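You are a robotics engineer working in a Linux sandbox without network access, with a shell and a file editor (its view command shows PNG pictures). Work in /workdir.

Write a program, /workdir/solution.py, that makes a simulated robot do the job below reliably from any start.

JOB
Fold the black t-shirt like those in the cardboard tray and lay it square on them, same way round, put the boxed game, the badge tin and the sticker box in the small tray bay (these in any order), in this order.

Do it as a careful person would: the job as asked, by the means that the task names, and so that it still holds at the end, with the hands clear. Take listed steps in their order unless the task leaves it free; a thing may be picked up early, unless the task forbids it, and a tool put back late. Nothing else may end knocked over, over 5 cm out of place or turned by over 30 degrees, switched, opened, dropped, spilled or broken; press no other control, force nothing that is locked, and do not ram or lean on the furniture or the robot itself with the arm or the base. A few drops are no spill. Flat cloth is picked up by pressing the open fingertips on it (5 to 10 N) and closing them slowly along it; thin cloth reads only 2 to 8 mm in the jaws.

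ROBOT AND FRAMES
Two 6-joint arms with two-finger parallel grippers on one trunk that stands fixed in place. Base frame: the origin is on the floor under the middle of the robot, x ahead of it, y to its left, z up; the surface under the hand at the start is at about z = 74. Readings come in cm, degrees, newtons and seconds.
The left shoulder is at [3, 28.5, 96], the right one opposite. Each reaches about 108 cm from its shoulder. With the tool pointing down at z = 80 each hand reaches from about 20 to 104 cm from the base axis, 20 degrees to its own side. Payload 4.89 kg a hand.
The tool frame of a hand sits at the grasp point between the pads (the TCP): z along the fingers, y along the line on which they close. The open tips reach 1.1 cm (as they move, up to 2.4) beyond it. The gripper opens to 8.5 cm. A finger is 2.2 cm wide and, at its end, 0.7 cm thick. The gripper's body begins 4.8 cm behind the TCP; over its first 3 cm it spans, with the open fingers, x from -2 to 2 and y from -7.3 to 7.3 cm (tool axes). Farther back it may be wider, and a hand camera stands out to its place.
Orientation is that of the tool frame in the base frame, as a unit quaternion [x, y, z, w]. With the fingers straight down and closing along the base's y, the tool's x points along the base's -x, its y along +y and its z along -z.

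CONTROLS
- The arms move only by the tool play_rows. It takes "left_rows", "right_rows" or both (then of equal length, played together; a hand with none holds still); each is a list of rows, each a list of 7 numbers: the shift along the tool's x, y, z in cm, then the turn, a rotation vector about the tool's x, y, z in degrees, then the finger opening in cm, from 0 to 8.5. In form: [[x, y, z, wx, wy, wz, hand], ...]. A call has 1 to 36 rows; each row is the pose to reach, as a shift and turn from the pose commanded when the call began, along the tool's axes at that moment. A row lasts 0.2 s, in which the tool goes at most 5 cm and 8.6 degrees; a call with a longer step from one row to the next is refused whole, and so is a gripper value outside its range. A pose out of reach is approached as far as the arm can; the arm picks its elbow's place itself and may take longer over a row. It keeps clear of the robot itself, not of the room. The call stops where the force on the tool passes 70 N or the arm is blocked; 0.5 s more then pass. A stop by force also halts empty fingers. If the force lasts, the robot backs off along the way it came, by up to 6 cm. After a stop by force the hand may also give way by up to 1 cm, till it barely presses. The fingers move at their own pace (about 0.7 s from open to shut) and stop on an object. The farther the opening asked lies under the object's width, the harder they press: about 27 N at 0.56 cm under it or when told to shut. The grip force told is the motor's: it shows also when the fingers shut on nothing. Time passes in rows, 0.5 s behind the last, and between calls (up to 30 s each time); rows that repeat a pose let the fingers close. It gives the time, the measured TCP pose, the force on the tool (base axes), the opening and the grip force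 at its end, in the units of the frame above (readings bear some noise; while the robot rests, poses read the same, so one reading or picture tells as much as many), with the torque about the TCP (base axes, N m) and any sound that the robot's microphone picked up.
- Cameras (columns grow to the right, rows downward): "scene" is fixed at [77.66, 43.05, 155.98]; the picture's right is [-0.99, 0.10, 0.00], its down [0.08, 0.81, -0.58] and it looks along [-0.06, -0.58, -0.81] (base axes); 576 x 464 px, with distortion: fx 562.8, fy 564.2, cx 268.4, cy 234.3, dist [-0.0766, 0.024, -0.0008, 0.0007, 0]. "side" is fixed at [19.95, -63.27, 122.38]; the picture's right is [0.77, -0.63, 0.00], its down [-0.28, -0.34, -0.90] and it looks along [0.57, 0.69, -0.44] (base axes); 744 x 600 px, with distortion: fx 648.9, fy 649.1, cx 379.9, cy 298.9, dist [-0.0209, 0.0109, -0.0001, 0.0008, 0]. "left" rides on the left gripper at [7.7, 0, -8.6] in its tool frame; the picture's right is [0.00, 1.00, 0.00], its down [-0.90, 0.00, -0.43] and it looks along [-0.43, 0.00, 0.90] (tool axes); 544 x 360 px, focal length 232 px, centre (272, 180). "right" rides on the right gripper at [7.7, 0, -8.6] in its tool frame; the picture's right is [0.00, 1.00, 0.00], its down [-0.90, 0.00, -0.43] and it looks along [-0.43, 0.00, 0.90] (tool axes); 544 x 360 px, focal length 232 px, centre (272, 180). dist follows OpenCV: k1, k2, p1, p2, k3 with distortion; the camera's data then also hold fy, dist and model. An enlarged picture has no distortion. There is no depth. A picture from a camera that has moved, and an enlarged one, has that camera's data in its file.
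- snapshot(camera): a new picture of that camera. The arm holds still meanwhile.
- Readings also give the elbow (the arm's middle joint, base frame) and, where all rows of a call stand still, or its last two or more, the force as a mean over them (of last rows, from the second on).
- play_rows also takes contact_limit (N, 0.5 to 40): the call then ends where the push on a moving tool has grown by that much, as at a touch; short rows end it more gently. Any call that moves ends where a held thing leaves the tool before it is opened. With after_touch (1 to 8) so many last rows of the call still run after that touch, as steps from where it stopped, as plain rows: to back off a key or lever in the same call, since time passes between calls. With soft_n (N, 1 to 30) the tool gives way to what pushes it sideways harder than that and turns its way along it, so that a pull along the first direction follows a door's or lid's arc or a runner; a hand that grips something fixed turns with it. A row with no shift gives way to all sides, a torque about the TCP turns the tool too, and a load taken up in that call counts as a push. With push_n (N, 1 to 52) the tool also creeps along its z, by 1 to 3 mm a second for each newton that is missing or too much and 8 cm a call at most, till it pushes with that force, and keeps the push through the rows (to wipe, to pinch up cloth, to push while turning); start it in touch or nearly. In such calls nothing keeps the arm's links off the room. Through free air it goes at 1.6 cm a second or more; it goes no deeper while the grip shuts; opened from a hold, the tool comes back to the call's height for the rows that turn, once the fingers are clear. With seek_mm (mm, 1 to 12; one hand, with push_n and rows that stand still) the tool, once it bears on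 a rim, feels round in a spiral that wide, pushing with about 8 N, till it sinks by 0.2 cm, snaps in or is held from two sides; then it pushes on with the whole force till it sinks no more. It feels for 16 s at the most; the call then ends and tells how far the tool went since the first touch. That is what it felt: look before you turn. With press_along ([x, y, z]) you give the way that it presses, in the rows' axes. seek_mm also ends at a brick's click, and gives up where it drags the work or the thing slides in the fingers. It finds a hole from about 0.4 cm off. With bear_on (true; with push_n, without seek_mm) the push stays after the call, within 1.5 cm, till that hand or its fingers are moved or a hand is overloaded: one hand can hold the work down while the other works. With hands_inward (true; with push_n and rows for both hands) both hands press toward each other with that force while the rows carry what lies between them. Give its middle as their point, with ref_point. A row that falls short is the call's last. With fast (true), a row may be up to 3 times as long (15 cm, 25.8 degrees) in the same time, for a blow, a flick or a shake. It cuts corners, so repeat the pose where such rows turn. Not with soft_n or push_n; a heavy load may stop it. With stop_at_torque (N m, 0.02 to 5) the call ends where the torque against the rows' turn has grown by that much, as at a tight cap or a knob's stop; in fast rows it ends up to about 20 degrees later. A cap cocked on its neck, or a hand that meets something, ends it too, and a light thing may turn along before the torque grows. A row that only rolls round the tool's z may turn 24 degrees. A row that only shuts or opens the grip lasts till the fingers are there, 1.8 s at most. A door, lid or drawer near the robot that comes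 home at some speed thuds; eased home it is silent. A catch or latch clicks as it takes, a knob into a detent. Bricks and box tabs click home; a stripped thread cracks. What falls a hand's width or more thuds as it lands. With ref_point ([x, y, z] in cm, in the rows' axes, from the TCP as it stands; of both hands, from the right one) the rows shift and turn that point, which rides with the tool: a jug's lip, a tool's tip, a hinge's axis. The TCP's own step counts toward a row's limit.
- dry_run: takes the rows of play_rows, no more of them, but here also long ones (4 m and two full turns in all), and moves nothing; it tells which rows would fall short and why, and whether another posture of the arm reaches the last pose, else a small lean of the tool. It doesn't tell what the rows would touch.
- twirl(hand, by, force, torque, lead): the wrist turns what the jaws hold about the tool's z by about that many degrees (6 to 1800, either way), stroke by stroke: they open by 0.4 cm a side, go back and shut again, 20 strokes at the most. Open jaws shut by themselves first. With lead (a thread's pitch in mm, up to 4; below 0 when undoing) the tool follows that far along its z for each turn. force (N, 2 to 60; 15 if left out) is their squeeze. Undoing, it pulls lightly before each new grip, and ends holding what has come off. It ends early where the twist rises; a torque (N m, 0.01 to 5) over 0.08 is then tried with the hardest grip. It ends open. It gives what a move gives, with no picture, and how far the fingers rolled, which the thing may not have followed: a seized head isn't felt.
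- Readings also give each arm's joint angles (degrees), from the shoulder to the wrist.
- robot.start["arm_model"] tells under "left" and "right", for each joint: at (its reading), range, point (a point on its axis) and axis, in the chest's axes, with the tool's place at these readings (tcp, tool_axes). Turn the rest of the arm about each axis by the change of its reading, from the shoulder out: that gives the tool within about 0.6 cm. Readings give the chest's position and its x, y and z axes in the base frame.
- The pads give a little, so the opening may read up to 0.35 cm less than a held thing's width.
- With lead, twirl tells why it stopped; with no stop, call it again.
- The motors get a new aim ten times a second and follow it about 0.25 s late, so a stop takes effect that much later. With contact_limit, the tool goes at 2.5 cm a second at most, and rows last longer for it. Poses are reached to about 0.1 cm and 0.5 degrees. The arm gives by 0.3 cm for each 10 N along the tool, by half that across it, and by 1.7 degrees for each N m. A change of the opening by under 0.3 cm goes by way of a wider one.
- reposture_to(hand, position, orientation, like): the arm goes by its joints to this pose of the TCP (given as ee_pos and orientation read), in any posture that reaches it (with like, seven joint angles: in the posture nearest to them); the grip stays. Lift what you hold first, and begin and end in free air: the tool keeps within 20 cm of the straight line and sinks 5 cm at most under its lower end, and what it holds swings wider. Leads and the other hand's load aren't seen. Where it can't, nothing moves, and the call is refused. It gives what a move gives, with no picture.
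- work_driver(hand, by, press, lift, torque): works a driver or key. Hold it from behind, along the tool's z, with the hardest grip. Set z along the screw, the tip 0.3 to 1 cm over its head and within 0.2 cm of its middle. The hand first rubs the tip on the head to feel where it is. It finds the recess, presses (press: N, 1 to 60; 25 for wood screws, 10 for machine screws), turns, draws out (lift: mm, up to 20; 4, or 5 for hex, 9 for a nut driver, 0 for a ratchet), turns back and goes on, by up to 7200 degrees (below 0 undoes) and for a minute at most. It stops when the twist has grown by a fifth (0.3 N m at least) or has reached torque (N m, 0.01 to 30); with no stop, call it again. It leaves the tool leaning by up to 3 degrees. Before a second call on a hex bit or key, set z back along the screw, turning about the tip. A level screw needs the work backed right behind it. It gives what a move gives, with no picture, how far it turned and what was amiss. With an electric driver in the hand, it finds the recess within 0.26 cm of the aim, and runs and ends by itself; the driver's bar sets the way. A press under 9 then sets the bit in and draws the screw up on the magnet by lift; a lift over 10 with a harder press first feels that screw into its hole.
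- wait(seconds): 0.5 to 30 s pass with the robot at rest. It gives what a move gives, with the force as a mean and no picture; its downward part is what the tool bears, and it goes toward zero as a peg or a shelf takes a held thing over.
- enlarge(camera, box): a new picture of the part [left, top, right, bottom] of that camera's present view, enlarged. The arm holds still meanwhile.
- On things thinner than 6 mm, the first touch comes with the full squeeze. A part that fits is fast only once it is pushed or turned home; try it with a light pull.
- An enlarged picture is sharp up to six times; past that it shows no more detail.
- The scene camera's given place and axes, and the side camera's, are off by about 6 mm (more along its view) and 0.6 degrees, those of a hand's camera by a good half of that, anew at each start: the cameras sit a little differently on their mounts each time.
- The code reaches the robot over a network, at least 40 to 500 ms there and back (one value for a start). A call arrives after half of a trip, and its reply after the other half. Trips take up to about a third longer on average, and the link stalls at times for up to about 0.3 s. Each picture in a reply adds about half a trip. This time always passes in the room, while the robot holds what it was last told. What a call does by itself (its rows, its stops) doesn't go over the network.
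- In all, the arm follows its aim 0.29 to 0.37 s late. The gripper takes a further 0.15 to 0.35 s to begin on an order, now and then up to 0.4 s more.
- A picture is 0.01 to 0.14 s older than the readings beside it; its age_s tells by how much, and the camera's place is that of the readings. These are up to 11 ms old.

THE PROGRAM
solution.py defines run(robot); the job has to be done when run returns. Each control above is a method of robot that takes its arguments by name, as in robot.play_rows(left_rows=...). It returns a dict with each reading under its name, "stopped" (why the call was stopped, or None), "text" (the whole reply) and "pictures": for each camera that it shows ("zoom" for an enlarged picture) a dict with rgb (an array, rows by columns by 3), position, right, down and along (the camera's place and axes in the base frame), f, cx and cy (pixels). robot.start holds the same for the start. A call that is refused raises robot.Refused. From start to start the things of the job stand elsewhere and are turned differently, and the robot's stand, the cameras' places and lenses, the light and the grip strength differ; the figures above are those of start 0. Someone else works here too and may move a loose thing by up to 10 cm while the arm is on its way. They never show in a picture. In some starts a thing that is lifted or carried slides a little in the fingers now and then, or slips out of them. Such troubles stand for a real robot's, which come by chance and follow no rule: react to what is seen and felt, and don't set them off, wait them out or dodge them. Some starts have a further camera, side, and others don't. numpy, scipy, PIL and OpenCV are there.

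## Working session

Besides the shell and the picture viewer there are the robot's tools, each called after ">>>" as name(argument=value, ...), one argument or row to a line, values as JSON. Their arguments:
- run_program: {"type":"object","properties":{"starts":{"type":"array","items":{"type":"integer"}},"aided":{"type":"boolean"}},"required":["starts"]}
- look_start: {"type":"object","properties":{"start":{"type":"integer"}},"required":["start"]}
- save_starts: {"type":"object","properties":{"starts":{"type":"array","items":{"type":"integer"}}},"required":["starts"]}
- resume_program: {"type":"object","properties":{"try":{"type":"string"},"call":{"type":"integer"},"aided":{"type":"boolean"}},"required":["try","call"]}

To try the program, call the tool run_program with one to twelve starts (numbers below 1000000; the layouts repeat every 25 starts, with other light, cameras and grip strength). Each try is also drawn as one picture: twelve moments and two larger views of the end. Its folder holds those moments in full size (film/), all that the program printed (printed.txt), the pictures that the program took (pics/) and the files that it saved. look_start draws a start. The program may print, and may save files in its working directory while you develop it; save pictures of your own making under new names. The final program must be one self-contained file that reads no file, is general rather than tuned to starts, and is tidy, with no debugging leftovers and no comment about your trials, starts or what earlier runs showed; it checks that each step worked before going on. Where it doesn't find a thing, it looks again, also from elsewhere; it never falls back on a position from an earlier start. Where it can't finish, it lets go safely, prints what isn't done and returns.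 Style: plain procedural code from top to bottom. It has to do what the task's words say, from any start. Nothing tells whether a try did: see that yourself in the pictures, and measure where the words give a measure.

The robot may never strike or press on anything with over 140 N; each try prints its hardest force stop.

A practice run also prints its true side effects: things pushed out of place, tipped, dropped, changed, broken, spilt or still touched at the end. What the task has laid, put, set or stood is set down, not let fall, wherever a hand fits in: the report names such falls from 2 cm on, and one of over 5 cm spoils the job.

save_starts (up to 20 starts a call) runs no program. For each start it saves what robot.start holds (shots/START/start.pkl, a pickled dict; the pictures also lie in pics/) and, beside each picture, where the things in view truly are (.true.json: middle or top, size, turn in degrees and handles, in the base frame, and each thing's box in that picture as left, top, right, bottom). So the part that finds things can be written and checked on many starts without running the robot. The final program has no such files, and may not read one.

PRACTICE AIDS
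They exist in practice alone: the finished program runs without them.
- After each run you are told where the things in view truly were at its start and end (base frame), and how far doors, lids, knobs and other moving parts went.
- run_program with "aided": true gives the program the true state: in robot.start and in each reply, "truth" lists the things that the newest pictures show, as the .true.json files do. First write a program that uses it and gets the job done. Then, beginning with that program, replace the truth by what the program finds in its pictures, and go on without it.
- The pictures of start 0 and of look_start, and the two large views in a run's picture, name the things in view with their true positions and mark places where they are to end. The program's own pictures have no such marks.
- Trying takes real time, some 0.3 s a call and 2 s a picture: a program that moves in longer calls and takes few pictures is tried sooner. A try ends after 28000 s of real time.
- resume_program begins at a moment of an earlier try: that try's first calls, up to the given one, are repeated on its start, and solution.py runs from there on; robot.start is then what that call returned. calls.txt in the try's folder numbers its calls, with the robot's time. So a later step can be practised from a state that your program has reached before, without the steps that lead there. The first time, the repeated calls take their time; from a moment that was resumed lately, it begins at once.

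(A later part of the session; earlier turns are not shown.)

```bash
cd /workdir && cat dev/see.py
```

```text
# ---------------------------------------------------------------- cameras and maps

CELL = 0.25
MAP_FROM = np.array([10.0, -100.0])
MAP_SHAPE = (400, 640)
GRID = np.moveaxis(np.indices(MAP_SHAPE), 0, -1) * CELL + MAP_FROM
CAMERA_ON_TOOL = np.array([7.7, 0.0, -8.6])
CLEAR_OF_FINGERS = [111, 0, 433, 213]


def camera_pose(target, height, slant):
    """The waypoint from which a hand's camera, this high and slanted forwards, has the target clear of the fingers."""
    turn = tool(0, slant - 10.6)
    eye = at((target[0] - height * np.tan(np.radians(slant)), target[1]), height)
    return eye - turn.apply(CAMERA_ON_TOOL), turn, 8.5


def view(robot, hand):
    picture = note(robot.enlarge(camera=hand, box=CLEAR_OF_FINGERS))["pictures"]["zoom"]
    dbg_dump(dict(picture, white=state["white"][hand]))  #DBG
    return dict(picture, white=state["white"][hand])


def wide_view(robot, hand):
    picture = note(robot.snapshot(camera=hand))["pictures"][hand]
    dbg_dump(dict(picture, white=state["white"][hand]))  #DBG
    return dict(picture, white=state["white"][hand])


def tints(picture):
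    """Blue against red, green against both, and the brightness of red, as logarithms and free of colour cast."""
    smooth = cv2.GaussianBlur(picture["rgb"].astype(np.float32), (0, 0), 0.9)
    red, green, blue = np.moveaxis(np.log(smooth + 4.0), -1, 0)
    return (np.dstack([blue - red, green - (red + blue) / 2, red]) - picture.get("white", 0)).astype(np.float32)


def white_of(picture):
    """The tints of the pale grey things in a picture."""
    values = tints(picture)
    grey = values[(np.abs(values[..., 0]) < 0.25) & (np.abs(values[..., 1]) < 0.12)]
    return np.median(grey[grey[:, 2] > np.percentile(grey[:, 2], 90) - 0.5], axis=0)


def project(picture, points):
    rel = np.asarray(points, float) - picture["position"]
    depth = np.maximum(rel @ picture["along"], 1e-3)
    return np.stack([picture["cx"] + picture["f"] * (rel @ picture["right"]) / depth,
                     picture["cy"] + picture["f"] * (rel @ picture["down"]) / depth], -1) - 0.5


def place_seen(picture, pixel, height):
    """Where the line of sight through a pixel meets the level this high over the table."""
    ray = picture["along"] * picture["f"] + picture["right"] * (pixel[0] + 0.5 - picture["cx"]) \
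        + picture["down"] * (pixel[1] + 0.5 - picture["cy"])
    return (picture["position"] + ray * (TABLE + height - picture["position"][2]) / min(ray[2], -1.0))[:2]


def plan_view(picture, height):
    """The three tints as maps of the level this high over the table; NaN where the picture does not reach."""
    pixels = project(picture, np.dstack([GRID, np.full(MAP_SHAPE, TABLE + height)])).astype(np.float32)
    maps = cv2.remap(tints(picture), np.clip(pixels, -9, 9999), None, cv2.INTER_LINEAR, borderValue=(np.nan,) * 3)
    return np.moveaxis(maps, -1, 0)


def sample(values, places):
    cells = (np.asarray(places, float) - MAP_FROM) / CELL
    return ndimage.map_coordinates(values, np.moveaxis(cells, -1, 0), order=1, mode="nearest")


def disc(radius):
    size = 2 * int(round(radius / CELL)) + 1
    return cv2.getStructuringElement(cv2.MORPH_ELLIPSE, (size, size))


def grown(mask, radius):
    return cv2.dilate(mask.astype(np.uint8), disc(radius)) > 0


def shrunk(mask, radius):
    return cv2.erode(mask.astype(np.uint8), disc(radius)) > 0


def area_of(mask):
    return float(mask.sum()) * CELL ** 2


def largest_patch(mask):
    """The largest connected part of a mask, with its holes filled."""
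    count, labels, stats, _ = cv2.connectedComponentsWithStats(mask.astype(np.uint8), connectivity=4)
    return ndimage.binary_fill_holes(labels == 1 + np.argmax(stats[1:, 4])) if count > 1 else mask


def rectangle(pose, length, width):
    return (np.abs(seen_from(GRID, pose)) < (length / 2, width / 2)).all(axis=2)


def outline(mask):
    contours, _ = cv2.findContours(mask.astype(np.uint8), cv2.RETR_EXTERNAL, cv2.CHAIN_APPROX_NONE)
    return max(contours, key=len)[:, 0, ::-1] * CELL + MAP_FROM


def depth_map(mask):
    """How far each cell lies inside the mask, in cm; negative outside."""
    inside = cv2.distanceTransform(mask.astype(np.uint8), cv2.DIST_L2, 5)
    outside = cv2.distanceTransform((~mask).astype(np.uint8), cv2.DIST_L2, 5)
    return np.where(mask, inside - 0.5, 0.5 - outside) * CELL


def traced(*corners):
    """Points along a line through the corners, and their mirror images."""
    half = np.vstack([np.linspace(a, b, int(np.linalg.norm(np.subtract(b, a))) + 2)
                      for a, b in zip(corners, corners[1:])])
    return np.vstack([half, half * (1, -1)])


def fit_edge(depth, points, pose):
    """Moves a pose till the points lie on the edge of a mask; gives the pose and the mean miss in cm."""
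    result = optimize.least_squares(lambda change: sample(depth, placed(points, pose + change - 1)), np.ones(3),
                                    loss="cauchy", f_scale=0.5, diff_step=0.05, x_scale=[1, 1, 3], max_nfev=20)
    return pose + result.x - 1, float(np.mean(np.minimum(np.abs(result.fun), 3.0)))


def edge_at(mask, pose, along, side):
    """How far the mask reaches to one side (+1 left, -1 right) of a pose's axis, at that place along it."""
    offsets = np.arange(0, 50, 0.1)
    line = placed(np.c_[np.full(len(offsets), along), side * offsets], pose)
    inside = sample(mask.astype(np.float32), line) > 0.5
    return float(offsets[inside].max()) if inside.any() else 0.0


def box_of(mask, pose):
    """The pose, length and width of a mask that is about square, from a rough pose of its middle."""
    steps = np.arange(-6.0, 6.1)
    for _ in range(2):
        left, right = (np.polyfit(steps, [edge_at(mask, pose, k, side) for k in steps], 1) for side in (1, -1))
        back, front = (np.percentile([edge_at(mask, pose + (0, 0, 90), k, side) for k in steps], 85)
                       for side in (1, -1))
        pose = np.append(placed(((front - back) / 2, (left[1] - right[1]) / 2), pose),
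                         pose[2] + np.degrees(np.arctan((left[0] - right[0]) / 2)))
    return pose, front + back, left[1] + right[1]


# ---------------------------------------------------------------- seeing the mat and the tray

TRAY_LENGTH, TRAY_WIDTH, TRAY_HEIGHT = 42.0, 25.6, 2.8
BAY_MIDDLE, BAY_LENGTH, BAY_WIDTH, BAY_FLOOR = 15.0, 11.0, 24.6, 0.4
STACK_LENGTH, STACK_WIDTH, STACK_HEIGHT = 22.9, 18.9, 4.6
TRAY_EDGE = traced((-21, 0), (-21, 12.8), (21, 12.8), (21, 0))


def mat_in(picture, height=0.4):
    """The cells that show the blue mat, and the tint maps measured against the mat's own tints."""
    maps = plan_view(picture, height)
    bluish = (maps[0] > 0.3) & (maps[0] < 0.85) & (np.abs(maps[1] - 0.05) < 0.2)
    mat = bluish & largest_patch(grown(shrunk(bluish, 0.5), 0.5))
    if area_of(mat) < 200:
        return None, None
    maps = maps - np.median(maps[:, mat], axis=1)[:, None, None]
    return grown(shrunk((np.abs(maps[0]) < 0.23) & (np.abs(maps[1]) < 0.15), 0.5), 0.5), maps


def cardboard_in(picture, height):
    blue, green, light = plan_view(picture, height)
    return (blue < -0.3) & (np.abs(green) < 0.18) & (light > -1.0)


def find_tray(picture):
    """The middle of the tray, headed towards its small bay."""
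    card = cardboard_in(picture, TRAY_HEIGHT)
    covered = "tray" in state and rectangle(state["tray"], TRAY_LENGTH, TRAY_WIDTH) \
        & (plan_view(picture, TRAY_HEIGHT)[2] < -0.6)
    tray = grown(shrunk(largest_patch(shrunk(grown(card | covered, 0.5), 0.5)), 1.0), 1.0)
    if area_of(tray) < 0.8 * TRAY_LENGTH * TRAY_WIDTH:
        return None
    middle, (first, second), angle = cv2.minAreaRect(outline(tray).astype(np.float32))
    pose, miss = fit_edge(depth_map(tray), TRAY_EDGE, np.array([*middle, angle + 90 * (second > first)]))
    if seen_from(GRID[tray & card], pose)[:, 0].mean() < 0:
        pose[2] += 180
    log('tray', pose, miss, dbg_true('stall tray'))  #DBG
    return np.append(pose[:2], wrap(pose[2])) if miss < 0.6 else None


def print_in(picture, height):
    """The cells that show the blue or the orange of a shirt's print."""
    blue, green, light = plan_view(picture, height)
    return ((blue - 2 * green > 0.42) & (green < -0.04)) | ((blue < -0.5) & (light > -0.6))


def stack_in(picture, tray, height):
    """The cells of the tray's large bay that are covered by shirts."""
    covered = rectangle(tray, TRAY_LENGTH - 1, TRAY_WIDTH - 0.5) & ~cardboard_in(picture, height)
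    return grown(shrunk(largest_patch(grown(shrunk(covered, 0.5), 0.5)), 0.75), 0.75)


def find_stack(picture, tray):
    """The middle of the folded shirts, headed from their print towards their collars."""
    stack = stack_in(picture, tray, STACK_HEIGHT - 0.7) & ~np.isnan(plan_view(picture, STACK_HEIGHT)[0])
    if not 300 < area_of(stack) < 560:
        return None
    pose, length, width = box_of(stack, np.append(GRID[stack].mean(axis=0), tray[2]))
    printed = shrunk(stack, 1.5) & print_in(picture, STACK_HEIGHT)
    if printed.any() and seen_from(GRID[printed], pose)[:, 0].mean() > 0:
        pose[2] = wrap(pose[2] + 180)
    log('stack', pose, length, width, area_of(stack), area_of(printed), dbg_true('folded black t-shirt'))  #DBG
    return pose


def lies_square(picture, tray, stack):
    """Whether the top shirt keeps to the outline of the others and has its print up and the same way round."""
    pile = stack_in(picture, tray, STACK_HEIGHT + 0.4)
    printed = shrunk(pile, 1.0) & print_in(picture, STACK_HEIGHT + 1.5)
    beyond = pile & ~rectangle(stack, STACK_LENGTH + 3, STACK_WIDTH + 3)
    log('end', stack, *box_of(pile, stack), area_of(beyond), area_of(printed), seen_from(GRID[printed], stack).mean(axis=0))  #DBG
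    return area_of(beyond) < 45 and area_of(printed) > 25 and seen_from(GRID[printed], stack)[:, 0].mean() < 0


# ---------------------------------------------------------------- seeing the shirt

SHIRT_LENGTH, SHIRT_HALF = 43.3, 15.5
NECK_EDGE = traced((-1.45, 0), (-1.2, 2.9), (-0.35, 5.3), (-1.35, 6.9), (-3.0, 10.5))
SHOULDER_EDGE = traced((-1.3, 0), (-1.1, 3), (0, 5.2), (-1.7, 6.8), (-4.5, 14))


def shirt_in(picture, height=0.4):
    """The cells on and beside the mat that show the loose shirt."""
    mat, maps = mat_in(picture, height)
    if mat is None:
        return None
    low, high = state["mat"]
    dark = (maps[0] < -0.23) & (maps[0] > -0.75) & (maps[1] < 0.1) & (maps[2] < 0.3)
    near_mat = ((GRID > low - (1.0, 8)) & (GRID < high + (0, 8))).all(axis=2)
    cloth = (dark | print_in(picture, height) & shrunk(grown(dark, 2), 2.25)) & near_mat \
        & ~rectangle(state["tray"], TRAY_LENGTH + 1, TRAY_WIDTH + 1)
    shirt = largest_patch(grown(shrunk(cloth, 0.5), 0.5))
    return shirt if area_of(shirt) > 60 else None


def has_moved(picture, shirt):
    """Whether the picture shows bare mat where the shirt was."""
    mat = mat_in(picture)[0]
    log('bare', mat is not None and area_of(shrunk(mat, 1.0) & shrunk(shirt, 1.0)))  #DBG
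    return mat is not None and area_of(shrunk(mat, 1.0) & shrunk(shirt, 1.0)) > 15


def find_hem(shirt, facing):
    """The middle of the hem, headed towards the neck, if the hem lies open on the side that faces that way."""
    edge = outline(shirt)
    a, b = (edge[np.argmax(edge @ towards(facing + turn))] for turn in (-45, 45))
    half = np.linalg.norm(b - a) / 2 + 0.3
    if area_of(shirt) < 750 or not 12 < half < 17:
        return None
    hem, miss = fit_edge(depth_map(shirt), traced((0, 0), (0, half), (16, SHIRT_HALF)),
                         np.append((a + b) / 2, heading(b - a) + 90))
    log('hem', hem, half, miss, area_of(shirt))  #DBG
    return hem if miss < 0.9 else None


def find_neck(shirt):
    """The middle of the collar, headed away from the shirt, if it shows in the outline."""
    depth, edge = depth_map(shirt), outline(shirt)[::4]
    guesses = [np.append((a + b) / 2, heading(b - a) + 90)
               for a in edge for b in edge[np.abs(np.linalg.norm(edge - a, axis=1) - 10.4) < 0.6]]
    guesses.sort(key=lambda pose: np.abs(sample(depth, placed(NECK_EDGE, pose))).mean())
    neck, miss = min((fit_edge(depth, NECK_EDGE, pose) for pose in guesses[:4]), key=lambda fit: fit[1],
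                     default=(None, 9.0))
    log('neck', neck, miss)  #DBG
    return neck if miss < 0.18 else None


def lies_face_up(picture, shirt, hem):
    """Whether the lettering of the front shows: it begins 19 cm from the hem, well before the orange digits."""
    printed = print_in(picture, 0.4) & shrunk(shirt, 0.75)
    if area_of(printed) < 6:
        return False
    orange = printed & (plan_view(picture, 0.4)[0] < 0)
    begins = np.percentile(seen_from(GRID[printed], hem)[:, 0], 3)
    lead = np.percentile(seen_from(GRID[orange], hem)[:, 0], 3) - begins if area_of(orange) > 1 else 3.5
    log('lettering', area_of(printed), begins, lead)  #DBG
    return begins - 1.5 * lead < 16.8


# ---------------------------------------------------------------- seeing the small things

SIZES = {"boxed game": (5.6, 2.4, 7.4), "sticker box": (5.2, 3.6, 3.0), "badge tin": (4.9, 4.9, 2.7)}
COMPASS = np.array([towards(angle) for angle in range(0, 360, 15)])


def colour_of(name, picture):
    """The pixels that have the thing's colour; a weaker tint will do for its shaded, lettered sides."""
    blue, green, light = np.moveaxis(tints(picture), -1, 0)
    if name == "boxed game":
        return ndimage.binary_dilation(green > 0.4, iterations=9, mask=(green > 0.28) | (green > 0.2) & (light < -0.6))
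    if name == "sticker box":
        shaded = (blue > 0.3) & (green < -0.02) & (light < -0.8)
        return ndimage.binary_dilation((blue - 2 * green > 0.76) & (blue > 0.6), iterations=9, mask=shaded)
    return (blue < -0.6) & (green < -0.26)


def corners_of(name, size, pose):
    """Points whose outline is that of the thing's coloured part: a whole box, or the tin's lid."""
    if name == "badge tin":
        plan, levels = COMPASS * size[0] / 2, (size[2] - 0.7, size[2])
    else:
        plan, levels = np.array([(1, 1), (1, -1), (-1, -1), (-1, 1)]) * size[:2] / 2, (0, size[2])
    return np.vstack([np.c_[placed(plan, pose), np.full(len(plan), TABLE + level)] for level in levels])


def fit_thing(name, size, picture, pixels):
    """The pose at which a thing of this size has the outline of the pixels, and the miss in cm."""
    start = place_seen(picture, (pixels.min(axis=0) + pixels.max(axis=0)) / 2, size[2] / 2)
    scale = (at(start, size[2] / 2) - picture["position"]) @ picture["along"] / picture["f"]
    extent = (pixels @ COMPASS.T).max(axis=0)

    def misses(pose):
        gaps = ((project(picture, corners_of(name, size, pose)) @ COMPASS.T).max(axis=0) - extent) * scale
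        return gaps - 0.5 * gaps.mean()

    guesses = sorted((np.append(start, yaw) for yaw in range(10, 190, 15)), key=lambda pose: misses(pose).std())
    fits = [optimize.least_squares(misses, pose, x_scale=[1, 1, 15], max_nfev=12) for pose in guesses[:3]]
    best = min(fits, key=lambda fit: fit.cost)
    return best.x, float(np.sqrt(np.mean(best.fun ** 2)))


def find_thing(name, picture, near, within):
    """The pose and the size, as it stands or lies, of the thing, if the picture shows it near that place."""
    a, b, c = SIZES[name]
    sizes = [(a, b, c)] if name == "badge tin" else [(a, b, c), (a, c, b), (c, b, a)]
    mask = cv2.morphologyEx(colour_of(name, picture).astype(np.uint8), cv2.MORPH_CLOSE, np.ones((5, 5), np.uint8))
    mask = cv2.morphologyEx(mask, cv2.MORPH_OPEN, np.ones((3, 3), np.uint8))
    fits = []
    for contour in cv2.findContours(mask, cv2.RETR_EXTERNAL, cv2.CHAIN_APPROX_SIMPLE)[0]:
        hull = cv2.convexHull(contour)[:, 0]
        place = place_seen(picture, hull.mean(axis=0), c / 2)
        scale = (at(place, c / 2) - picture["position"]) @ picture["along"] / picture["f"]
        if np.linalg.norm(place - near) < within and 7 < cv2.contourArea(hull) * scale ** 2 < 90:
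            for size in sizes:
                pose, miss = fit_thing(name, size, picture, hull)
                fits.append((miss + 0.12 * (size != sizes[0]), pose, size))
    fits = [fit for fit in fits if seen_from(fit[1][:2], state["tray"])[0] > 3]
    log(name, *[(round(m, 2), np.round(p, 1).tolist(), s[2]) for m, p, s in sorted(fits, key=lambda f: f[0])[:4]], dbg_true(name))  #DBG
    fits = [fit for fit in fits if fit[0] < 0.55]
    return min(fits, key=lambda fit: fit[0])[1:] if fits else None
```

```bash
cd /workdir && sed -n 1,420p dev/act.py
```

```text
# ---------------------------------------------------------------- looking round

def on_mat(along, across):
    """The place so far beyond the mat's near edge and to the left of its middle line."""
    low, high = state["mat"]
    return np.array([low[0] + along, (low[1] + high[1]) / 2 + across])


def parked(hand):
    return tip_pose(at(on_mat(22, 66 if hand == "left" else -2), 36), tool(0), 8.5)


def look_with(robot, hand, target, height, slant):
    go_to(robot, {other: camera_pose(target, height, slant) if other == hand else parked(other) for other in HANDS})
    return view(robot, hand)


def find_mat(robot):
    pictures = [dict(robot.start["pictures"]["right"], white=state["white"]["right"])]
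    for shift in (5, -15, 25):
        go_to(robot, {"right": camera_pose(state["base"]["right"][:2] + (42, shift), 72, 7)})
        pictures.append(view(robot, "right"))
        mats = [mat_in(picture)[0] for picture in pictures]
        if mats[-1] is not None:
            cells = GRID[largest_patch(np.any([mat for mat in mats if mat is not None], axis=0))]
            state["mat"] = np.percentile(cells, [0.4, 99.6], axis=0)
            log('mat', state["mat"])  #DBG
            if np.ptp(state["mat"], axis=0).min() > 50:
                return
    raise Trouble("the mat was not found")


def look_at_tray(robot):
    target = state["tray"][:2] if "tray" in state else on_mat(24, 41)
    for shift in ((-2, 0), (-2, 12), (-9, -8), (5, 5)):
        picture = look_with(robot, "left", target + shift, 62, 6)
        tray = find_tray(picture)
        if tray is not None:
            state["tray"] = tray
            return picture
    raise Trouble("the tray was not found")


def look_at_stack(robot):
    for hand, along in (("right", -6), ("left", -6), ("left", -2)):
        target = placed((along, 0), state["tray"])
        if hand == "right":
            target[1] = min(target[1], state["base"]["right"][1] + 54)
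        stack = find_stack(look_with(robot, hand, target, 43, 6), state["tray"])
        if stack is not None:
            return stack
        look_at_tray(robot)
    raise Trouble("the folded shirts were not found")


def look_at_shirt(robot):
    for across in (0, 12, -12):
        picture = look_with(robot, "right", on_mat(23, across), 72, 8)
        shirt = shirt_in(picture)
        dbg_shirt()  #DBG
        if shirt is not None:
            return picture, shirt
    raise Trouble("the t-shirt was not found")


# ---------------------------------------------------------------- handling cloth

def pinching_tool(hand, spot, yaw, least=0):
    """The tool at this yaw, leaned just enough for the arm to work at the spot; both fingertips stay level."""
    def stretch(turn, height):
        return arm_at(hand, *tip_pose(at(spot, height), turn, 4)[:2])[0]

    outwards = towards(yaw) @ towards(outward(hand, spot)) > 0
    lean_to = yaw if outwards == (stretch(tool(yaw), 0) > 18.5) else yaw + 180
    for lean in range(least, 34, 3):
        turn = tool(yaw, lean, lean_to)
        if stretch(turn, 0) > 18.5 and stretch(turn, 6) < 79.5:
            break
    return turn


def pinch(robot, shirt, grips, opening, hover=9.0, level=0.0):
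    """Pinches up cloth. Each grip is (spot, orientation, inward): the outer finger sweeps inward to the spot."""
    def over(height):
        return {hand: tip_pose(at(spot - 0.46 * opening * np.array(inward), level + height), turn, opening)
                for hand, (spot, turn, inward) in grips.items()}

    go_to(robot, over(hover))
    if any(has_moved(wide_view(robot, hand), shirt) for hand in grips):
        return False
    stopped = move(robot, {hand: [goal] for hand, goal in over(1.0).items()}, 3.0)
    if stopped or not all(arrived(hand, goal) for hand, goal in over(1.0).items()):
        raise Trouble("the hands did not get down to the cloth")
    closing = [(0.8, 0.01), (0.6, 0.1), (0.4, 0.2), (0, 0.3), (0, 0.45), (0, 0.46)]
    move(robot, {hand: [here(hand)] * 4 + [here(hand, (*(np.multiply(inward, opening * shift) + 0.015 * row), 0),
                                                opening * part) for row, (part, shift) in enumerate(closing, 1)]
                 for hand, (_, _, inward) in grips.items()}, push_n=6)
    weak = [hand for hand in grips if state["now"][hand + "_finger_force"] < 14]
    if weak:
        move(robot, {hand: [here(hand, (0.03, 0, 0), max(0.32, width_of(hand) - 0.1)),
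                            here(hand, (0.06, 0, 0), max(0.32, width_of(hand) - 0.1)),
                            here(hand, (0.03, 0, 0.1), 0), here(hand, (0, 0, 0.2), 0)] for hand in weak})
    if all(holds(hand) for hand in grips):
        return True
    let_go(robot, {hand: (0, 0) for hand in grips}, opening)
    return False


def put_cloth_down(robot):
    """Lowers cloth that is still held on to the mat, and lets go of it."""
    holding = [hand for hand in HANDS if holds(hand)]
    go_to(robot, {hand: parked(hand) for hand in HANDS if hand not in holding})
    if not holding:
        return
    middle = np.mean([tips_of(hand) for hand in holding], axis=0)
    if middle[2] > TABLE + 5:
        stops = [at(on_mat(14, 6), middle[2] - TABLE), at(on_mat(32, 6), 4)]
        move(robot, {hand: [here(hand, stop - middle) for stop in stops] for hand in holding}, 3.0)
    let_go(robot, {hand: (0, 0) for hand in holding}, 4.0)


# ---------------------------------------------------------------- laying the shirt flat

def room_on_mat(picture, shirt):
    """A map of the distance to anything that stands on the mat; its edge and the low tray count as farther off."""
    low, high = state["mat"]
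    free = shrunk(grown(mat_in(picture)[0] | grown(shirt, 1.5), 1.0), 1.0)
    tall = grown(shrunk(plan_view(picture, 0.4)[1] > 0.4, 0.25), 4.5)
    inside = ((GRID > low + 1) & (GRID < high - 1)).all(axis=2) \
        & ~rectangle(state["tray"], TRAY_LENGTH + 2, TRAY_WIDTH + 2)
    things = tall | inside & ~free | (GRID[..., 0] > high[0])
    return np.minimum(-depth_map(things), depth_map(inside) + 4)


def crowding(room, first, second, wanted):
    """The square of what a line lacks of the room wanted round it."""
    return max(0.0, wanted - sample(room, np.linspace(first, second, 25)).min()) ** 2


def corner_pairs(shirt, neck):
    """Pairs of corners to lift the shirt by, the left one first: its sleeves, then any two that lie far apart."""
    edge = outline(shirt)
    hull = cv2.convexHull(edge.astype(np.float32))[:, 0].astype(float)
    candidates = sorted(itertools.combinations(hull, 2), key=lambda pair: -np.linalg.norm(pair[1] - pair[0]))
    if neck is not None:
        upper = edge[seen_from(edge, neck)[:, 0] > -20]
        across = seen_from(upper, neck)[:, 1]
        candidates.insert(0, upper[[across.argmin(), across.argmax()]])
    pairs = []
    for pair in candidates:
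        pair = np.array(sorted(pair, key=lambda corner: -corner @ towards(105)))
        if np.linalg.norm(pair[0] - pair[1]) > 19 and all(np.linalg.norm(pair - other) > 9 for other in pairs):
            pairs.append(pair)
    return pairs


def grips_on(robot, pairs):
    """Grips just inside the first pair of corners that both hands can reach together, or None."""
    for left, right in pairs:
        angle, inset = wrap(heading(left - right) - 105) + 105, 1.5 * unit(right - left)
        grips = {}
        for hand, spot, best in (("left", left + inset, angle - 180), ("right", right - inset, angle)):
            yaws = np.clip(best + np.arange(-80, 81, 20), *((-120, -50) if hand == "left" else (20, 140)))
            yaw = min(yaws, key=lambda yaw: lean_of(pinching_tool(hand, spot, yaw)) + 0.2 * abs(yaw - best))
            grips[hand] = (spot, pinching_tool(hand, spot, yaw, 12 if hand == "left" and angle > 150 else 0), (0, 0))
        if within_reach(robot, {hand: [tip_pose(at(spot, height), turn, 4.0) for height in (9, 1)]
                                for hand, (spot, turn, _) in grips.items()}):
            return grips
    return None


def bring_to_middle(robot, shirt, level=0.0):
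    """Lifts the shirt with one hand and lays it down loosely in the middle of the mat."""
    edge = outline(shrunk(shirt, 3.0))
    spot = edge[np.linalg.norm(edge - on_mat(24, 0), axis=1).argmin()]
    go_to(robot, {"left": parked("left")})
    if pinch(robot, shirt, {"right": (spot, pinching_tool("right", spot, 0), (0, 0))}, 5.0, level=level):
        carry(robot, {"right": [tip_pose(at(spot, 46), reaching_tool("right", at(spot, 46), 0), 0)] * 3})
        put_cloth_down(robot)


def spread_out(robot, shirt, grips, room):
    """Lifts the shirt by two corners, draws them apart and lays it down sideways; tells whether it got hold."""
    line = min((np.array([on_mat(0, 0)[0] * 0.4 + 42.6 - back, on_mat(0, 19 - aside)[1]])
                for back in range(3) for aside in range(7)),
               key=lambda p: crowding(room, p - (12, 1), p + (17, -1), 7) - 0.3 * p.sum() + max(0, -27 - p[1]) ** 2)
    span = grips["left"][0] - grips["right"][0]
    swing = (np.linalg.norm(span) * towards(max(100, heading(span) % 360)) - span) / 2
    log('spread', grips["left"][0], grips["right"][0], line, heading(span), lean_of(grips["left"][1]), lean_of(grips["right"][1]))  #DBG
    if not pinch(robot, shirt, grips, 4.0, hover=14):
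        return False

    def hold(along, across, height, *angles):
        return tip_pose(at(line + (along, across), height), tool(*angles), 0)

    carry(robot, {"left": [here("left", (*swing, 15)), hold(-14, 0, 40, -35, 35, -80)],
                  "right": [here("right", (*-swing, 15)), hold(14, 0, 40, 150, 25, 0)]}, 4.6)
    move(robot, {"left": [here("left", (-8, 0, 0))], "right": [hold(23, 0, 40, 150, 42, 0)]}, 0.5, contact_limit=2.5)
    if not all(holds(hand) for hand in HANDS):
        raise Trouble("it slipped out of the fingers")
    half = min(np.linalg.norm(tips_of("left") - tips_of("right")) / 2 - 0.5, 22)
    carry(robot, {"left": [hold(-half, 0, 29, -35, 35, -80), hold(-half, -20, 11, -35, 55, -90),
                           hold(2 - half, -31, 1.5, -10, 55, -90)],
                  "right": [hold(half, 0, 29, 150, 42, 0), hold(half, -20, 11, 140, 38, 0),
                            hold(half - 2, -31, 1.5, 135, 35, -20)]})
    let_go(robot, {hand: (0, 0) for hand in HANDS}, 2.5)
    return True


def place_for_shirt(room):
    """The collar's place, headed towards the hem, that keeps the flat shirt clear of things and within reach."""
    def cost(pose):
        hem, shoulders, sleeves = placed([[(SHIRT_LENGTH, -SHIRT_HALF), (SHIRT_LENGTH, SHIRT_HALF)],
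                                          [(8, -19), (8, 21)], [(17, -19), (17, 20)]], pose)
        stretch = np.linalg.norm(placed((41, 7), pose) - state["base"]["left"][:2])
        return (crowding(room, *hem, 7) + crowding(room, *shoulders, 6) + crowding(room, *sleeves, 6)
                + 0.1 * max(0, stretch - 90) ** 2 + 0.02 * max(0, 26 - pose[0]) ** 3
                + 0.02 * np.sum((pose - np.append(on_mat(2, 1), 0)) ** 2))

    return min((np.append(on_mat(along, across), angle)
                for along in range(-2, 7) for across in range(-7, 7) for angle in (0, 3, 6, 9)), key=cost)


def hem_spots(shirt, hem, face_up, depth):
    """Where each hand takes the hem: clear of the side seam, beside which a finger would wedge between the layers."""
    body = np.append(placed((8, 0), hem), hem[2] + 90)
    spots = []
    for side in (1, -1) if face_up else (-1, 1):
        across = side * (edge_at(shirt, hem, 2.0, side) - 2.4)
        spots.append(placed((8 - edge_at(shirt, body, across, 1) + depth, across), hem))
    return dict(zip(HANDS, spots))


def lay_by_hem(robot, shirt, spots, room, face_up):
    """Lifts the shirt by its hem and draws it out flat, the collar towards the robot; tells whether it got hold."""
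    axis = place_for_shirt(room)
    span = spots["left"] - spots["right"]
    swing = wrap(90 + axis[2] - heading(span))
    yaw = axis[2] + (90 if swing > 30 else -90)
    log('lay', spots["left"], spots["right"], np.linalg.norm(span), axis, swing)  #DBG
    grips = {hand: (spots[hand], pinching_tool(hand, spots[hand], yaw - swing), (0, 0)) for hand in HANDS}
    if not pinch(robot, shirt, grips, 4.0, hover=10):
        return False
    half = np.linalg.norm(span) / 2 + 0.25
    midway = np.array([42.0, axis[1] + 6 + 0.3 * axis[2], axis[2]])
    first = np.append((midway[:2] + spots["left"] + spots["right"]) / 3 + (0, 2), axis[2] - swing / 2)
    leans = {"left": [(10, -70), (25, -110), (15, -70)], "right": [(15, 200), (42, 205), (20, 200)]}

    def hold(hand, pose, along, height, stage=None):
        point = at(placed((along, SIDES[hand] * half), pose), height)
        if stage is not None:
            return tip_pose(point, tool(yaw, *leans[hand][stage]), 0)
        least = 9 if hand == "left" and not along else 0
        return tip_pose(point, reaching_tool(hand, point + (0, 0, 2), yaw + pose[2] - axis[2], least), 0)

    carry(robot, {hand: [hold(hand, first, 0, 16), hold(hand, midway, 0, 32, 0)] + [hold(hand, axis, 0, 48, 1)] * 4
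                  for hand in HANDS}, 4.6)
    if half < SHIRT_HALF - 2.9:
        half = SHIRT_HALF - 2.2
        move(robot, {hand: [hold(hand, axis, 0, 48, 1)] for hand in HANDS}, 0.3, contact_limit=1.8)
        half = np.linalg.norm(tips_of("left") - tips_of("right")) / 2
    carry(robot, {hand: [hold(hand, axis, 0, 40, 1), hold(hand, axis, 20, 21, 2), hold(hand, axis, 38, 5),
                         hold(hand, axis, 42.8, 0.9)] for hand in HANDS})
    let_go(robot, {hand: (2.0 if face_up else 1.0) * towards(axis[2]) for hand in HANDS}, 3.0)
    return True


def flat_shape(shirt, hem, slack):
    """For a shirt that lies flat: the middle of its collar, headed towards the hem, and its length."""
    neck, miss = fit_edge(depth_map(shirt), SHOULDER_EDGE, np.append(placed((SHIRT_LENGTH, 0), hem), hem[2]))
    axis, length = np.append(neck[:2], heading(hem[:2] - neck[:2])), np.linalg.norm(hem[:2] - neck[:2])
    narrowest = min(edge_at(shirt, axis, along, side) for along in range(8, 40, 3) for side in (1, -1))
    log('flat', axis, length, miss, narrowest, area_of(shirt), wrap(neck[2] - hem[2]))  #DBG
    flat = miss < 0.5 + 0.25 * slack and abs(length - SHIRT_LENGTH) < 1.8 + slack and -8 < axis[2] < 17 \
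        and narrowest > 13.5 - slack and abs(wrap(neck[2] - hem[2])) < 7 + 3 * slack
    return (axis, length) if flat else None


def lay_flat(robot):
    """Works on the shirt till it lies flat on its front, the collar towards the robot."""
    hem_side, lays, misses = None, 0, 0
    for _ in range(12):
        picture, shirt = look_at_shirt(robot)
        room = room_on_mat(picture, shirt)
        hem = None if hem_side is None else find_hem(shirt, hem_side)
        face_up = hem is not None and lies_face_up(picture, shirt, hem)
        laid = hem is not None and hem_side == AHEAD and not face_up
        shape = laid and flat_shape(shirt, hem, min(2, lays - 1))
        if shape:
            return shirt, *shape
        if misses < 3 and (hem is not None and hem_side == LEFT or laid and lays % 2):
            done = lay_by_hem(robot, shirt, hem_spots(shirt, hem, face_up, 0.3 + 0.7 * misses), room, face_up)
            hem_side, lays = (AHEAD, lays + 1) if done else (hem_side, lays)
        else:
            neck = find_neck(shirt)
            if neck is None and hem_side == AHEAD:
                neck = np.array([GRID[shirt][:, 0].min(), GRID[shirt][:, 1].mean(), 180])
            pairs = corner_pairs(shirt, neck)
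            if neck is None and hem_side == LEFT:
                pairs = [pair for pair in pairs if abs(wrap(heading(pair[0] - pair[1]), 180)) > 25]
            grips = grips_on(robot, pairs[misses // 2:][:8])
            if grips is None:
                bring_to_middle(robot, shirt)
            done = grips is None or spread_out(robot, shirt, grips, room)
            hem_side = LEFT if grips and done else None
        misses = 0 if done else misses + 1
    raise Trouble("it would not lie flat")


# ---------------------------------------------------------------- folding

FOLD_LINE, FOLDED_LENGTH = 8.3, 22.7


def fold_over(robot, shirt, axis, side, along, end=None, slide=0.0, beyond=0.0):
    """Turns the shirt's edge at this place over the fold line on its side, or to the given end; gives the new mask."""
    inward = -side * left_of(towards(axis[2]))
    begin = np.array([along, min(edge_at(shirt, axis, along + shift, side) for shift in (-0.8, 0.8)) - 1.9])
    end = np.array(end or (along + slide, 2 * FOLD_LINE - begin[1]))
    log('fold', side, begin, end)  #DBG
    turn = tool(axis[2], np.interp(axis[0] + along, [30, 42], [22, 0]), axis[2] + 180)
    if pinch(robot, shirt, {"right": (placed(begin * (1, side), axis), turn, inward)}, 3.5):
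        far = end - (0, beyond)
        rise = 0.35 * np.linalg.norm(far - begin)
        arc = [(begin + part * (far - begin), height) for part, height in
               ((0.15, 0.7 * rise + 0.5), (0.5, rise + 0.8), (0.85, 0.7 * rise + 1), (1, 2.5 if beyond else 1.2))]
        if beyond:
            arc += [((far + end) / 2, 3.5), (end + (0, 0.7), 2.5), (end, 1.2)]
        carry(robot, {"right": [tip_pose(at(placed(point * (1, side), axis), height), turn, 0)
                                for point, height in arc]}, 2.5)
        let_go(robot, {"right": 1.5 * inward}, 2.5)
    return look_at_shirt(robot)[1]


def fold_sides(robot, shirt, axis, length):
    """Folds both sides on to the back: by the hem's corner, by the sleeve, then wherever cloth still stands out."""
    places = np.arange(4.0, length - 1.5)
    for side in (-1, 1):
        mode = VAR(10 + side, 'hem', 'over', 'slide', 'hem')
        if mode == 'hem':
            shirt = fold_over(robot, shirt, axis, side, length - 2.5, slide=-2.0)
        shirt = fold_over(robot, shirt, axis, side, 11.5, slide=-1.5 * (mode == 'slide'), beyond=5.0 * (mode == 'over'))
        for goes_left in (3, 2, 1, 0):
            edges = np.array([edge_at(shirt, axis, place, side) for place in places])
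            log('edges', edges[::4])  #DBG
            if edges.max() < FOLD_LINE + 2.6 or not goes_left:
                break
            along = places[edges.argmax()]
            ear = along > 30 and edges.max() > edges[edges.argmax() - 12] + 2.3
            corner = (length - 2.5, 2 * FOLD_LINE - SHIRT_HALF + 1.9)
            shirt = fold_over(robot, shirt, axis, side, along, corner if ear else None)
        if edges.max() > FOLD_LINE + 4.5 or edges[:-3].min() < FOLD_LINE - 3.5:
            raise Trouble("a side would not stay folded")
    return shirt


def pinch_far_end(robot, shirt, pose, depth, tilt=0.0):
    """Pinches up both corners of the shirt's far end; gives the spots held, as seen from the pose, or None."""
    def end_at(across):
        return edge_at(shirt, pose + (0, 0, 90), across, -1)

    left, right = (edge_at(shirt, pose, end_at(4 * side) - 3.5, side) for side in (1, -1))
    middle, half = (left - right) / 2, max(6.6, (left + right) / 2 - 2.0)
    spots, grips = {}, {}
    for hand, side in SIDES.items():
        across, end = middle + side * half, end_at(middle + side * (half - 1))
        corner = placed((end - depth, across), pose)
        yaw = pose[2] - side * (90 if lean_of(pinching_tool(hand, corner, pose[2] - 90 * side)) < 7 else 62)
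        turn = pinching_tool(hand, corner, yaw, 3)
        spots[hand] = np.array([end - depth - lean_of(turn) / 30, across])
        grips[hand] = (placed(spots[hand], pose), tilted(tilt, pose[2] + 180) * turn, towards(yaw - 90 * side))
        log('far end', hand, end, left, right, spots[hand], lean_of(turn))  #DBG
    return spots if pinch(robot, shirt, grips, depth + 2.2, hover=7) else None


def fold_in_half(robot, shirt, axis):
    """Takes the hem over to the shoulders."""
    for depth in (2.5, 3.2, 3.9):
        spots = pinch_far_end(robot, shirt, axis, depth)
        if spots:
            break
        shirt = look_at_shirt(robot)[1]
    else:
        raise Trouble("the hem could not be picked up")
    shift = np.mean([side * edge_at(shirt, axis, along, side) for along in (6, 9, 12) for side in (1, -1)]) \
        - np.mean([spot[1] for spot in spots.values()])
    cramped = float(np.interp(axis[0], [24, 36], [1.0, 0.2]))
    routes = {hand: [] for hand in HANDS}
    for hand, lean, lean_to in zip(HANDS, (30, 32), (200, 170)):
        way = np.array([2 * FOLDED_LENGTH + 1.2 - 2 * spots[hand][0], shift])
        last = tool(axis[2] - 90 * SIDES[hand], cramped * lean, axis[2] + lean_to)
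        change = (last * turn_of(hand).inv()).as_rotvec()
        for part, height in ((0.12, 6.5), (0.33, 12), (0.55, 14), (0.82, 9), (1.0, 2.0)):
            point = at(placed(spots[hand] + part * way, axis), height)
            routes[hand].append(tip_pose(point, Rot.from_rotvec(part * change) * turn_of(hand), 0))
    carry(robot, routes, 3.0)
    let_go(robot, {hand: -2.5 * towards(axis[2]) for hand in HANDS}, 3.0)


def lay_on_stack(robot, angle, stack):
    """Lifts the folded shirt by its fold and lays it on the others collar first, which turns its front up."""
    for depth in (VAR(6, 2.7, 3.2), 3.3, 3.8):
        shirt = look_at_shirt(robot)[1]
        pose, length, width = box_of(shirt, np.append(GRID[shirt].mean(axis=0), angle))
        log('packet', pose, length, width, area_of(shirt))  #DBG
        if not (19 < length < 27 and 14.5 < width < 23):
            raise Trouble("the fold did not come out square")
        spots = pinch_far_end(robot, shirt, pose, depth, 8)
        if spots:
            break
    else:
        raise Trouble("the folded shirt could not be picked up")
    hang = length / 2 + np.mean([spot[0] for spot in spots.values()])

    def route(where, flip, steps):
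        routes = {hand: [] for hand in HANDS}
        for hand, (ahead, height, lean) in itertools.product(HANDS, steps):
            point = at(placed(spots[hand] * (flip, 1) + (ahead, 0), where), height)
```

```bash
cd /workdir && sed -n 420,664p dev/act.py; cat dev/mk.sh
```

```text
            point = at(placed(spots[hand] * (flip, 1) + (ahead, 0), where), height)
            turn = tilted(lean, where[2]) * reaching_tool(hand, point, where[2] - 90 * SIDES[hand], 3)
            routes[hand].append(tip_pose(point, turn, 0))
        return routes

    lift = route(pose, 1, [(0, 6, 0), (-2, hang + 9, 0)])
    over = route(stack, -1, [(hang + 2, hang + 9, 0)] * 4)
    carry(robot, {hand: lift[hand] + over[hand] for hand in HANDS})
    dbg_snap(robot, 'hang')  #DBG
    lean = VAR(8, 0, 20)
    carry(robot, route(stack, -1, [(hang + 2, STACK_HEIGHT + hang + 1, 0), (hang - 1, STACK_HEIGHT + hang - 4, 0),
                                   (11, STACK_HEIGHT + 11, lean / 2), (4, STACK_HEIGHT + 5, lean),
                                   (-0.6, STACK_HEIGHT + 1.3, lean)]), 2.5)
    let_go(robot, {hand: -1.5 * towards(stack[2]) for hand in HANDS}, 3.5)


def fold_shirt(robot):
    """Folds the shirt and lays it on the others; begins again if it slips or does not come out neat."""
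    for goes_left in (2, 1, 0):
        try:
            shirt, axis, length = lay_flat(robot)
            fold_in_half(robot, fold_sides(robot, shirt, axis, length), axis)
            stack = look_at_stack(robot)
            lay_on_stack(robot, axis[2], stack)
            picture = look_with(robot, "left", stack[:2], 43, 6)
            dbg_snap(robot, 'end')  #DBG
            if lies_square(picture, state["tray"], stack):
                return
            if goes_left:
                bring_to_middle(robot, rectangle(stack, 10, 10), STACK_HEIGHT + 2)
            raise Trouble("it did not come to lie square on the others")
        except Trouble as trouble:  #DBG
            log('TROUBLE', trouble)  #DBG
            put_cloth_down(robot)  #DBG
            if not goes_left or state["now"]["t"] > CAP: raise  #DBG
        except Trouble:
            put_cloth_down(robot)
            if not goes_left:
                raise


# ---------------------------------------------------------------- filling the small bay

def look_at_things(robot):
    """Finds the small things; gives for each its pose and its size as it stands or lies."""
    things = {}
    for along, across in ((26, 0), (26, 18), (26, -18), (20, 8), (32, -8)):
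        target = placed((along, across), state["tray"])
        picture = look_with(robot, "left" if target[1] > 0 else "right", target, 44, 20)
        for name in SIZES:
            found = name not in things and find_thing(name, picture, placed((24, 0), state["tray"]), 40)
            if found:
                things[name] = found
        if len(things) == len(SIZES):
            break
    return things


def look_down_on(robot, target):
    """A picture from straight above the target, in which nothing near it is hidden."""
    hand = "left" if target[1] > 0 else "right"
    yaw = outward(hand, target) + (-125 if hand == "left" else 125)
    turn = tool(yaw, -10.6, yaw)
    goal = (at(target, 35) - turn.apply(CAMERA_ON_TOOL), turn, 8.5)
    go_to(robot, {other: goal if other == hand else parked(other) for other in HANDS})
    return view(robot, hand)


def in_bay(name, pose, size):
    corners = seen_from(corners_of(name, size, pose)[:, :2], state["tray"]) - (BAY_MIDDLE, 0)
    return bool((np.abs(corners) < (BAY_LENGTH / 2 + 0.6, BAY_WIDTH / 2 + 0.6)).all())


def room_round(name, things, picture):
    """Maps of the distance from a place near this thing to any other thing, and to those that may be tall."""
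    maps = np.nan_to_num(plan_view(picture, 2.5))
    eye, height = picture["position"][:2], picture["position"][2] - TABLE

    def at_level(mask, level):
        return sample(mask.astype(np.float32), eye + (GRID - eye) * (height - level) / (height - 2.5)) > 0.5

    edges = np.sqrt(np.sum(np.square(np.gradient(maps, CELL, axis=(1, 2))), axis=(0, 1))) > 0.22
    edges &= shrunk(maps[2] != 0, 0.75) & at_level((np.abs(GRID - state["mat"][1]) > 1.3).all(axis=2), 0)
    for place, extent in things.values():
        for level in np.linspace(0, extent[2], 4):
            edges &= ~at_level(rectangle(place, extent[0] + 1.6, extent[1] + 1.6), level)
    _, labels, stats, _ = cv2.connectedComponentsWithStats(edges.astype(np.uint8))
    edges &= stats[labels, 2:4].max(axis=2) * CELL > 3.5
    tall = edges & ~rectangle(state["tray"], TRAY_LENGTH + 4, TRAY_WIDTH + 4)
    tall = sample(tall.astype(np.float32), eye + (GRID - eye) * (height - 2.5) / (height - 8)) > 0.5
    for other, (place, extent) in things.items():
        if other != name:
            edges |= rectangle(place, *extent[:2])
            tall |= rectangle(place, *extent[:2]) & (extent[2] > 4)
    i, j = ((eye - MAP_FROM) / CELL).astype(int)  #DBG
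    dbg_save('room', np.dstack([edges, tall, np.clip(maps[2] + 1.5, 0, 2) / 2])[i - 60:i + 60, j - 60:j + 60] * 255.0)  #DBG
    return -depth_map(edges), -depth_map(tall)


def gripping_tool(yaw, lean):
    return tool(yaw, lean, yaw)


def strain(hand, waypoint):
    """A cost that rises steeply as a waypoint nears the ends of the arm's reach and of its wrist's travel."""
    stretch, roll = arm_at(hand, *waypoint[:2])
    return 3 * max(0, stretch - 79) ** 2 + 0.005 * abs(roll) + max(0, abs(roll) - 155) ** 2


def plan_transfer(name, things, rooms, failed):
    """The best way to take a thing to a free part of the bay: (hand, yaw, lean, width, slot, yaw there)."""
    pose, size = things[name]
    taken = [thing[0][:2] for other, thing in things.items() if other != name and in_bay(other, *thing)]
    slots = placed([(BAY_MIDDLE, across) for across in (7.5, -7.5, 0)[:3 if taken else 2]], state["tray"])
    if name == "badge tin":
        ways = [(yaw, size[0]) for yaw in range(0, 360, 20)]
    else:
        ways = [(pose[2] + 90 * k, size[1 - k % 2]) for k in range(4) if size[1 - k % 2] < 6]
    plans = []
    for hand, (yaw, width), lean in itertools.product(HANDS, ways, (0, 10, -10, 20, -20, -32)):
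        grip = np.append(pose[:2], yaw)
        fingers = placed([(x, y * (width / 2 + 1.7)) for x in (-1, 1) for y in (-1, 1)], grip)
        body = placed([(x, y) for x in (-1.5, 1.5) for y in (-7, -4.5, 4.5, 7)] + [(-9, -2), (-9, 2)], grip)
        cost = np.sum(np.maximum(0, 1.5 - sample(rooms[0], fingers)) ** 2) * (size[2] < 6) \
            + np.sum(np.maximum(0, 2.0 - sample(rooms[1], fingers)) ** 2) \
            + np.sum(np.maximum(0, 2.5 - sample(rooms[1], body)) ** 2) * (0.5 if size[2] < 6 else 0.0) \
            + 0.1 * abs(lean) + 0.5 * width + 6 * sum(abs(wrap(yaw - bad, 180)) < 30 for bad in failed) \
            + strain(hand, tip_pose(at(pose, size[2] + 5), gripping_tool(yaw, lean), width))
        for slot, there in itertools.product(slots, state["tray"][2] + np.array([90, -90])):
            blocked = sum(50 * max(0, 6.3 - np.linalg.norm(slot - place))
                          + 3 * (np.linalg.norm(slot - 7.7 * towards(there) - place) < 5) for place in taken)
            plans.append((cost + blocked + 0.02 * np.linalg.norm(slot - pose[:2])
                          + strain(hand, tip_pose(at(slot, 12), gripping_tool(there, lean), width)),
                          (hand, yaw, lean, width, slot, there)))
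    log('plan', name, min(plans, key=lambda plan: plan[0])[0], *min(plans, key=lambda plan: plan[0])[1])  #DBG
    return min(plans, key=lambda plan: plan[0])[1]


def load_on(robot, hand):
    return -note(robot.wait(seconds=1.0))[hand + "_ft_force"][2]


def lower(robot, hand):
    """Lowers what the hand holds till it stands; gives the height of the fingertips."""
    move(robot, {hand: [here(hand, (0, 0, min(0, TABLE + 0.6 - tips_of(hand)[2])))]}, 0.3, contact_limit=2.5)
    return tips_of(hand)[2] - TABLE


def release(robot, hand):
    let_go(robot, {hand: (0, 0)}, min(8.5, width_of(hand) + 1.8))


def pick_up(robot, name, pose, size, hand, yaw, lean, width):
    """Grips a thing and raises it a little; tells whether the hand holds it, and it alone."""
    hover = tip_pose(at(pose, max(10, size[2] + 4)), gripping_tool(yaw, lean), 8.5)
    go_to(robot, {other: hover if other == hand else parked(other) for other in HANDS})
    found = find_thing(name, wide_view(robot, hand), pose[:2], 14)
    if not found or np.linalg.norm(found[0][:2] - pose[:2]) > 2.0:
        return False
    spot, height, opening = found[0][:2], max(1.0, size[2] - 2.8), min(8.5, width + 2.2)
    turn = gripping_tool(yaw + wrap(found[0][2] - pose[2], 180) * (name != "badge tin"), lean)
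    move(robot, {hand: [tip_pose(at(spot, height) - turn.apply([0, 0, 9.5 - height]), turn, opening)] * 2}, 3.0)
    if not move(robot, {hand: [(*tip_pose(at(spot, height), turn, width)[:2], opening)]}, 0.5, contact_limit=4):
        empty = load_on(robot, hand)
        move(robot, {hand: [here(hand, opening=width + 0.6), here(hand, opening=0), here(hand, opening=0)]})
        if abs(width_of(hand) - width) < 0.7:
            move(robot, {hand: [here(hand, (0, 0, 1.5))]}, 1.0)
            load = load_on(robot, hand) - empty
            log('load', name, load, empty)  #DBG
            if load < 2.4 and holds(hand):
                return True
            lower(robot, hand)
    let_go(robot, {hand: (0, 0)}, opening)
    return False


def put_in_bay(robot, name, things, failed):
    """One go at taking a thing to the bay; it gives up early if the thing is not where it was seen."""
    picture = look_down_on(robot, things[name][0][:2])
    found = find_thing(name, picture, things[name][0][:2], 4)
    if not found:
        return
    pose, size = things[name] = found
    rooms = room_round(name, things, picture)
    hand, yaw, lean, width, slot, there = plan_transfer(name, things, rooms, failed)
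    failed.append(yaw)
    if not pick_up(robot, name, pose, size, hand, yaw, lean, width):
        return
    height = tips_of(hand)[2] - TABLE
    clearance = sample(rooms[1], np.linspace(pose[:2], slot, 30))
    lift = 3.0 if clearance.min() > min(6.5, clearance[0] - 0.3, clearance[-1] - 0.3) else 8.3
    raised = here(hand, (0, 0, lift))
    over, near = ((*tip_pose(at(slot, height + up), gripping_tool(there, lean), width)[:2], 0) for up in (lift, 2.5))
    try:
        carry(robot, {hand: [raised, raised, over, over, near]}, 2.5)
        if lower(robot, hand) > size[2] + BAY_FLOOR:
            carry(robot, {hand: [over, raised]}, 2.5)
            lower(robot, hand)
    except Trouble:
        if holds(hand):
            lower(robot, hand)
    release(robot, hand)


def fill_bay(robot):
    """Puts the small things in the bay one by one; gives the names of those that are not there in the end."""
    tried = {name: [] for name in SIZES}
    goes = {name: 0 for name in SIZES}
    while True:
        things = look_at_things(robot)
        missing = [name for name in SIZES if name not in things or not in_bay(name, *things[name])]
        waiting = [name for name in missing if name in things and goes[name] < 6]
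        if not waiting:
            return missing
        name = min(waiting, key=lambda name: goes[name] // 2)
        goes[name] += 1
        put_in_bay(robot, name, things, tried[name])


# ---------------------------------------------------------------- the job

def stand_clear(robot):
    """Sets down whatever is still held, and raises the open hands."""
    for hand in HANDS:
        if holds(hand):
            lower(robot, hand)
            release(robot, hand)
    go_to(robot, {hand: here(hand, (0, 0, max(0, TABLE + 25 - tips_of(hand)[2])), 8.5) for hand in HANDS})


def run(robot):
    set_up(robot)
    undone = ["the t-shirt folded and laid on the others"] + [f"the {name} put in the small bay" for name in SIZES]
    try:
        find_mat(robot)
        look_at_tray(robot)
        fold_shirt(robot)
        undone.pop(0)
        look_at_tray(robot)
        undone = [f"the {name} put in the small bay" for name in fill_bay(robot)]
    except (Trouble, robot.Refused) as trouble:
        print("Stopped:", trouble)
    stand_clear(robot)
    if undone:
        print("Not done:", "; ".join(undone))
#!/bin/bash
cd /workdir; cat "$@" > solution.py; python3 -m py_compile solution.py
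```

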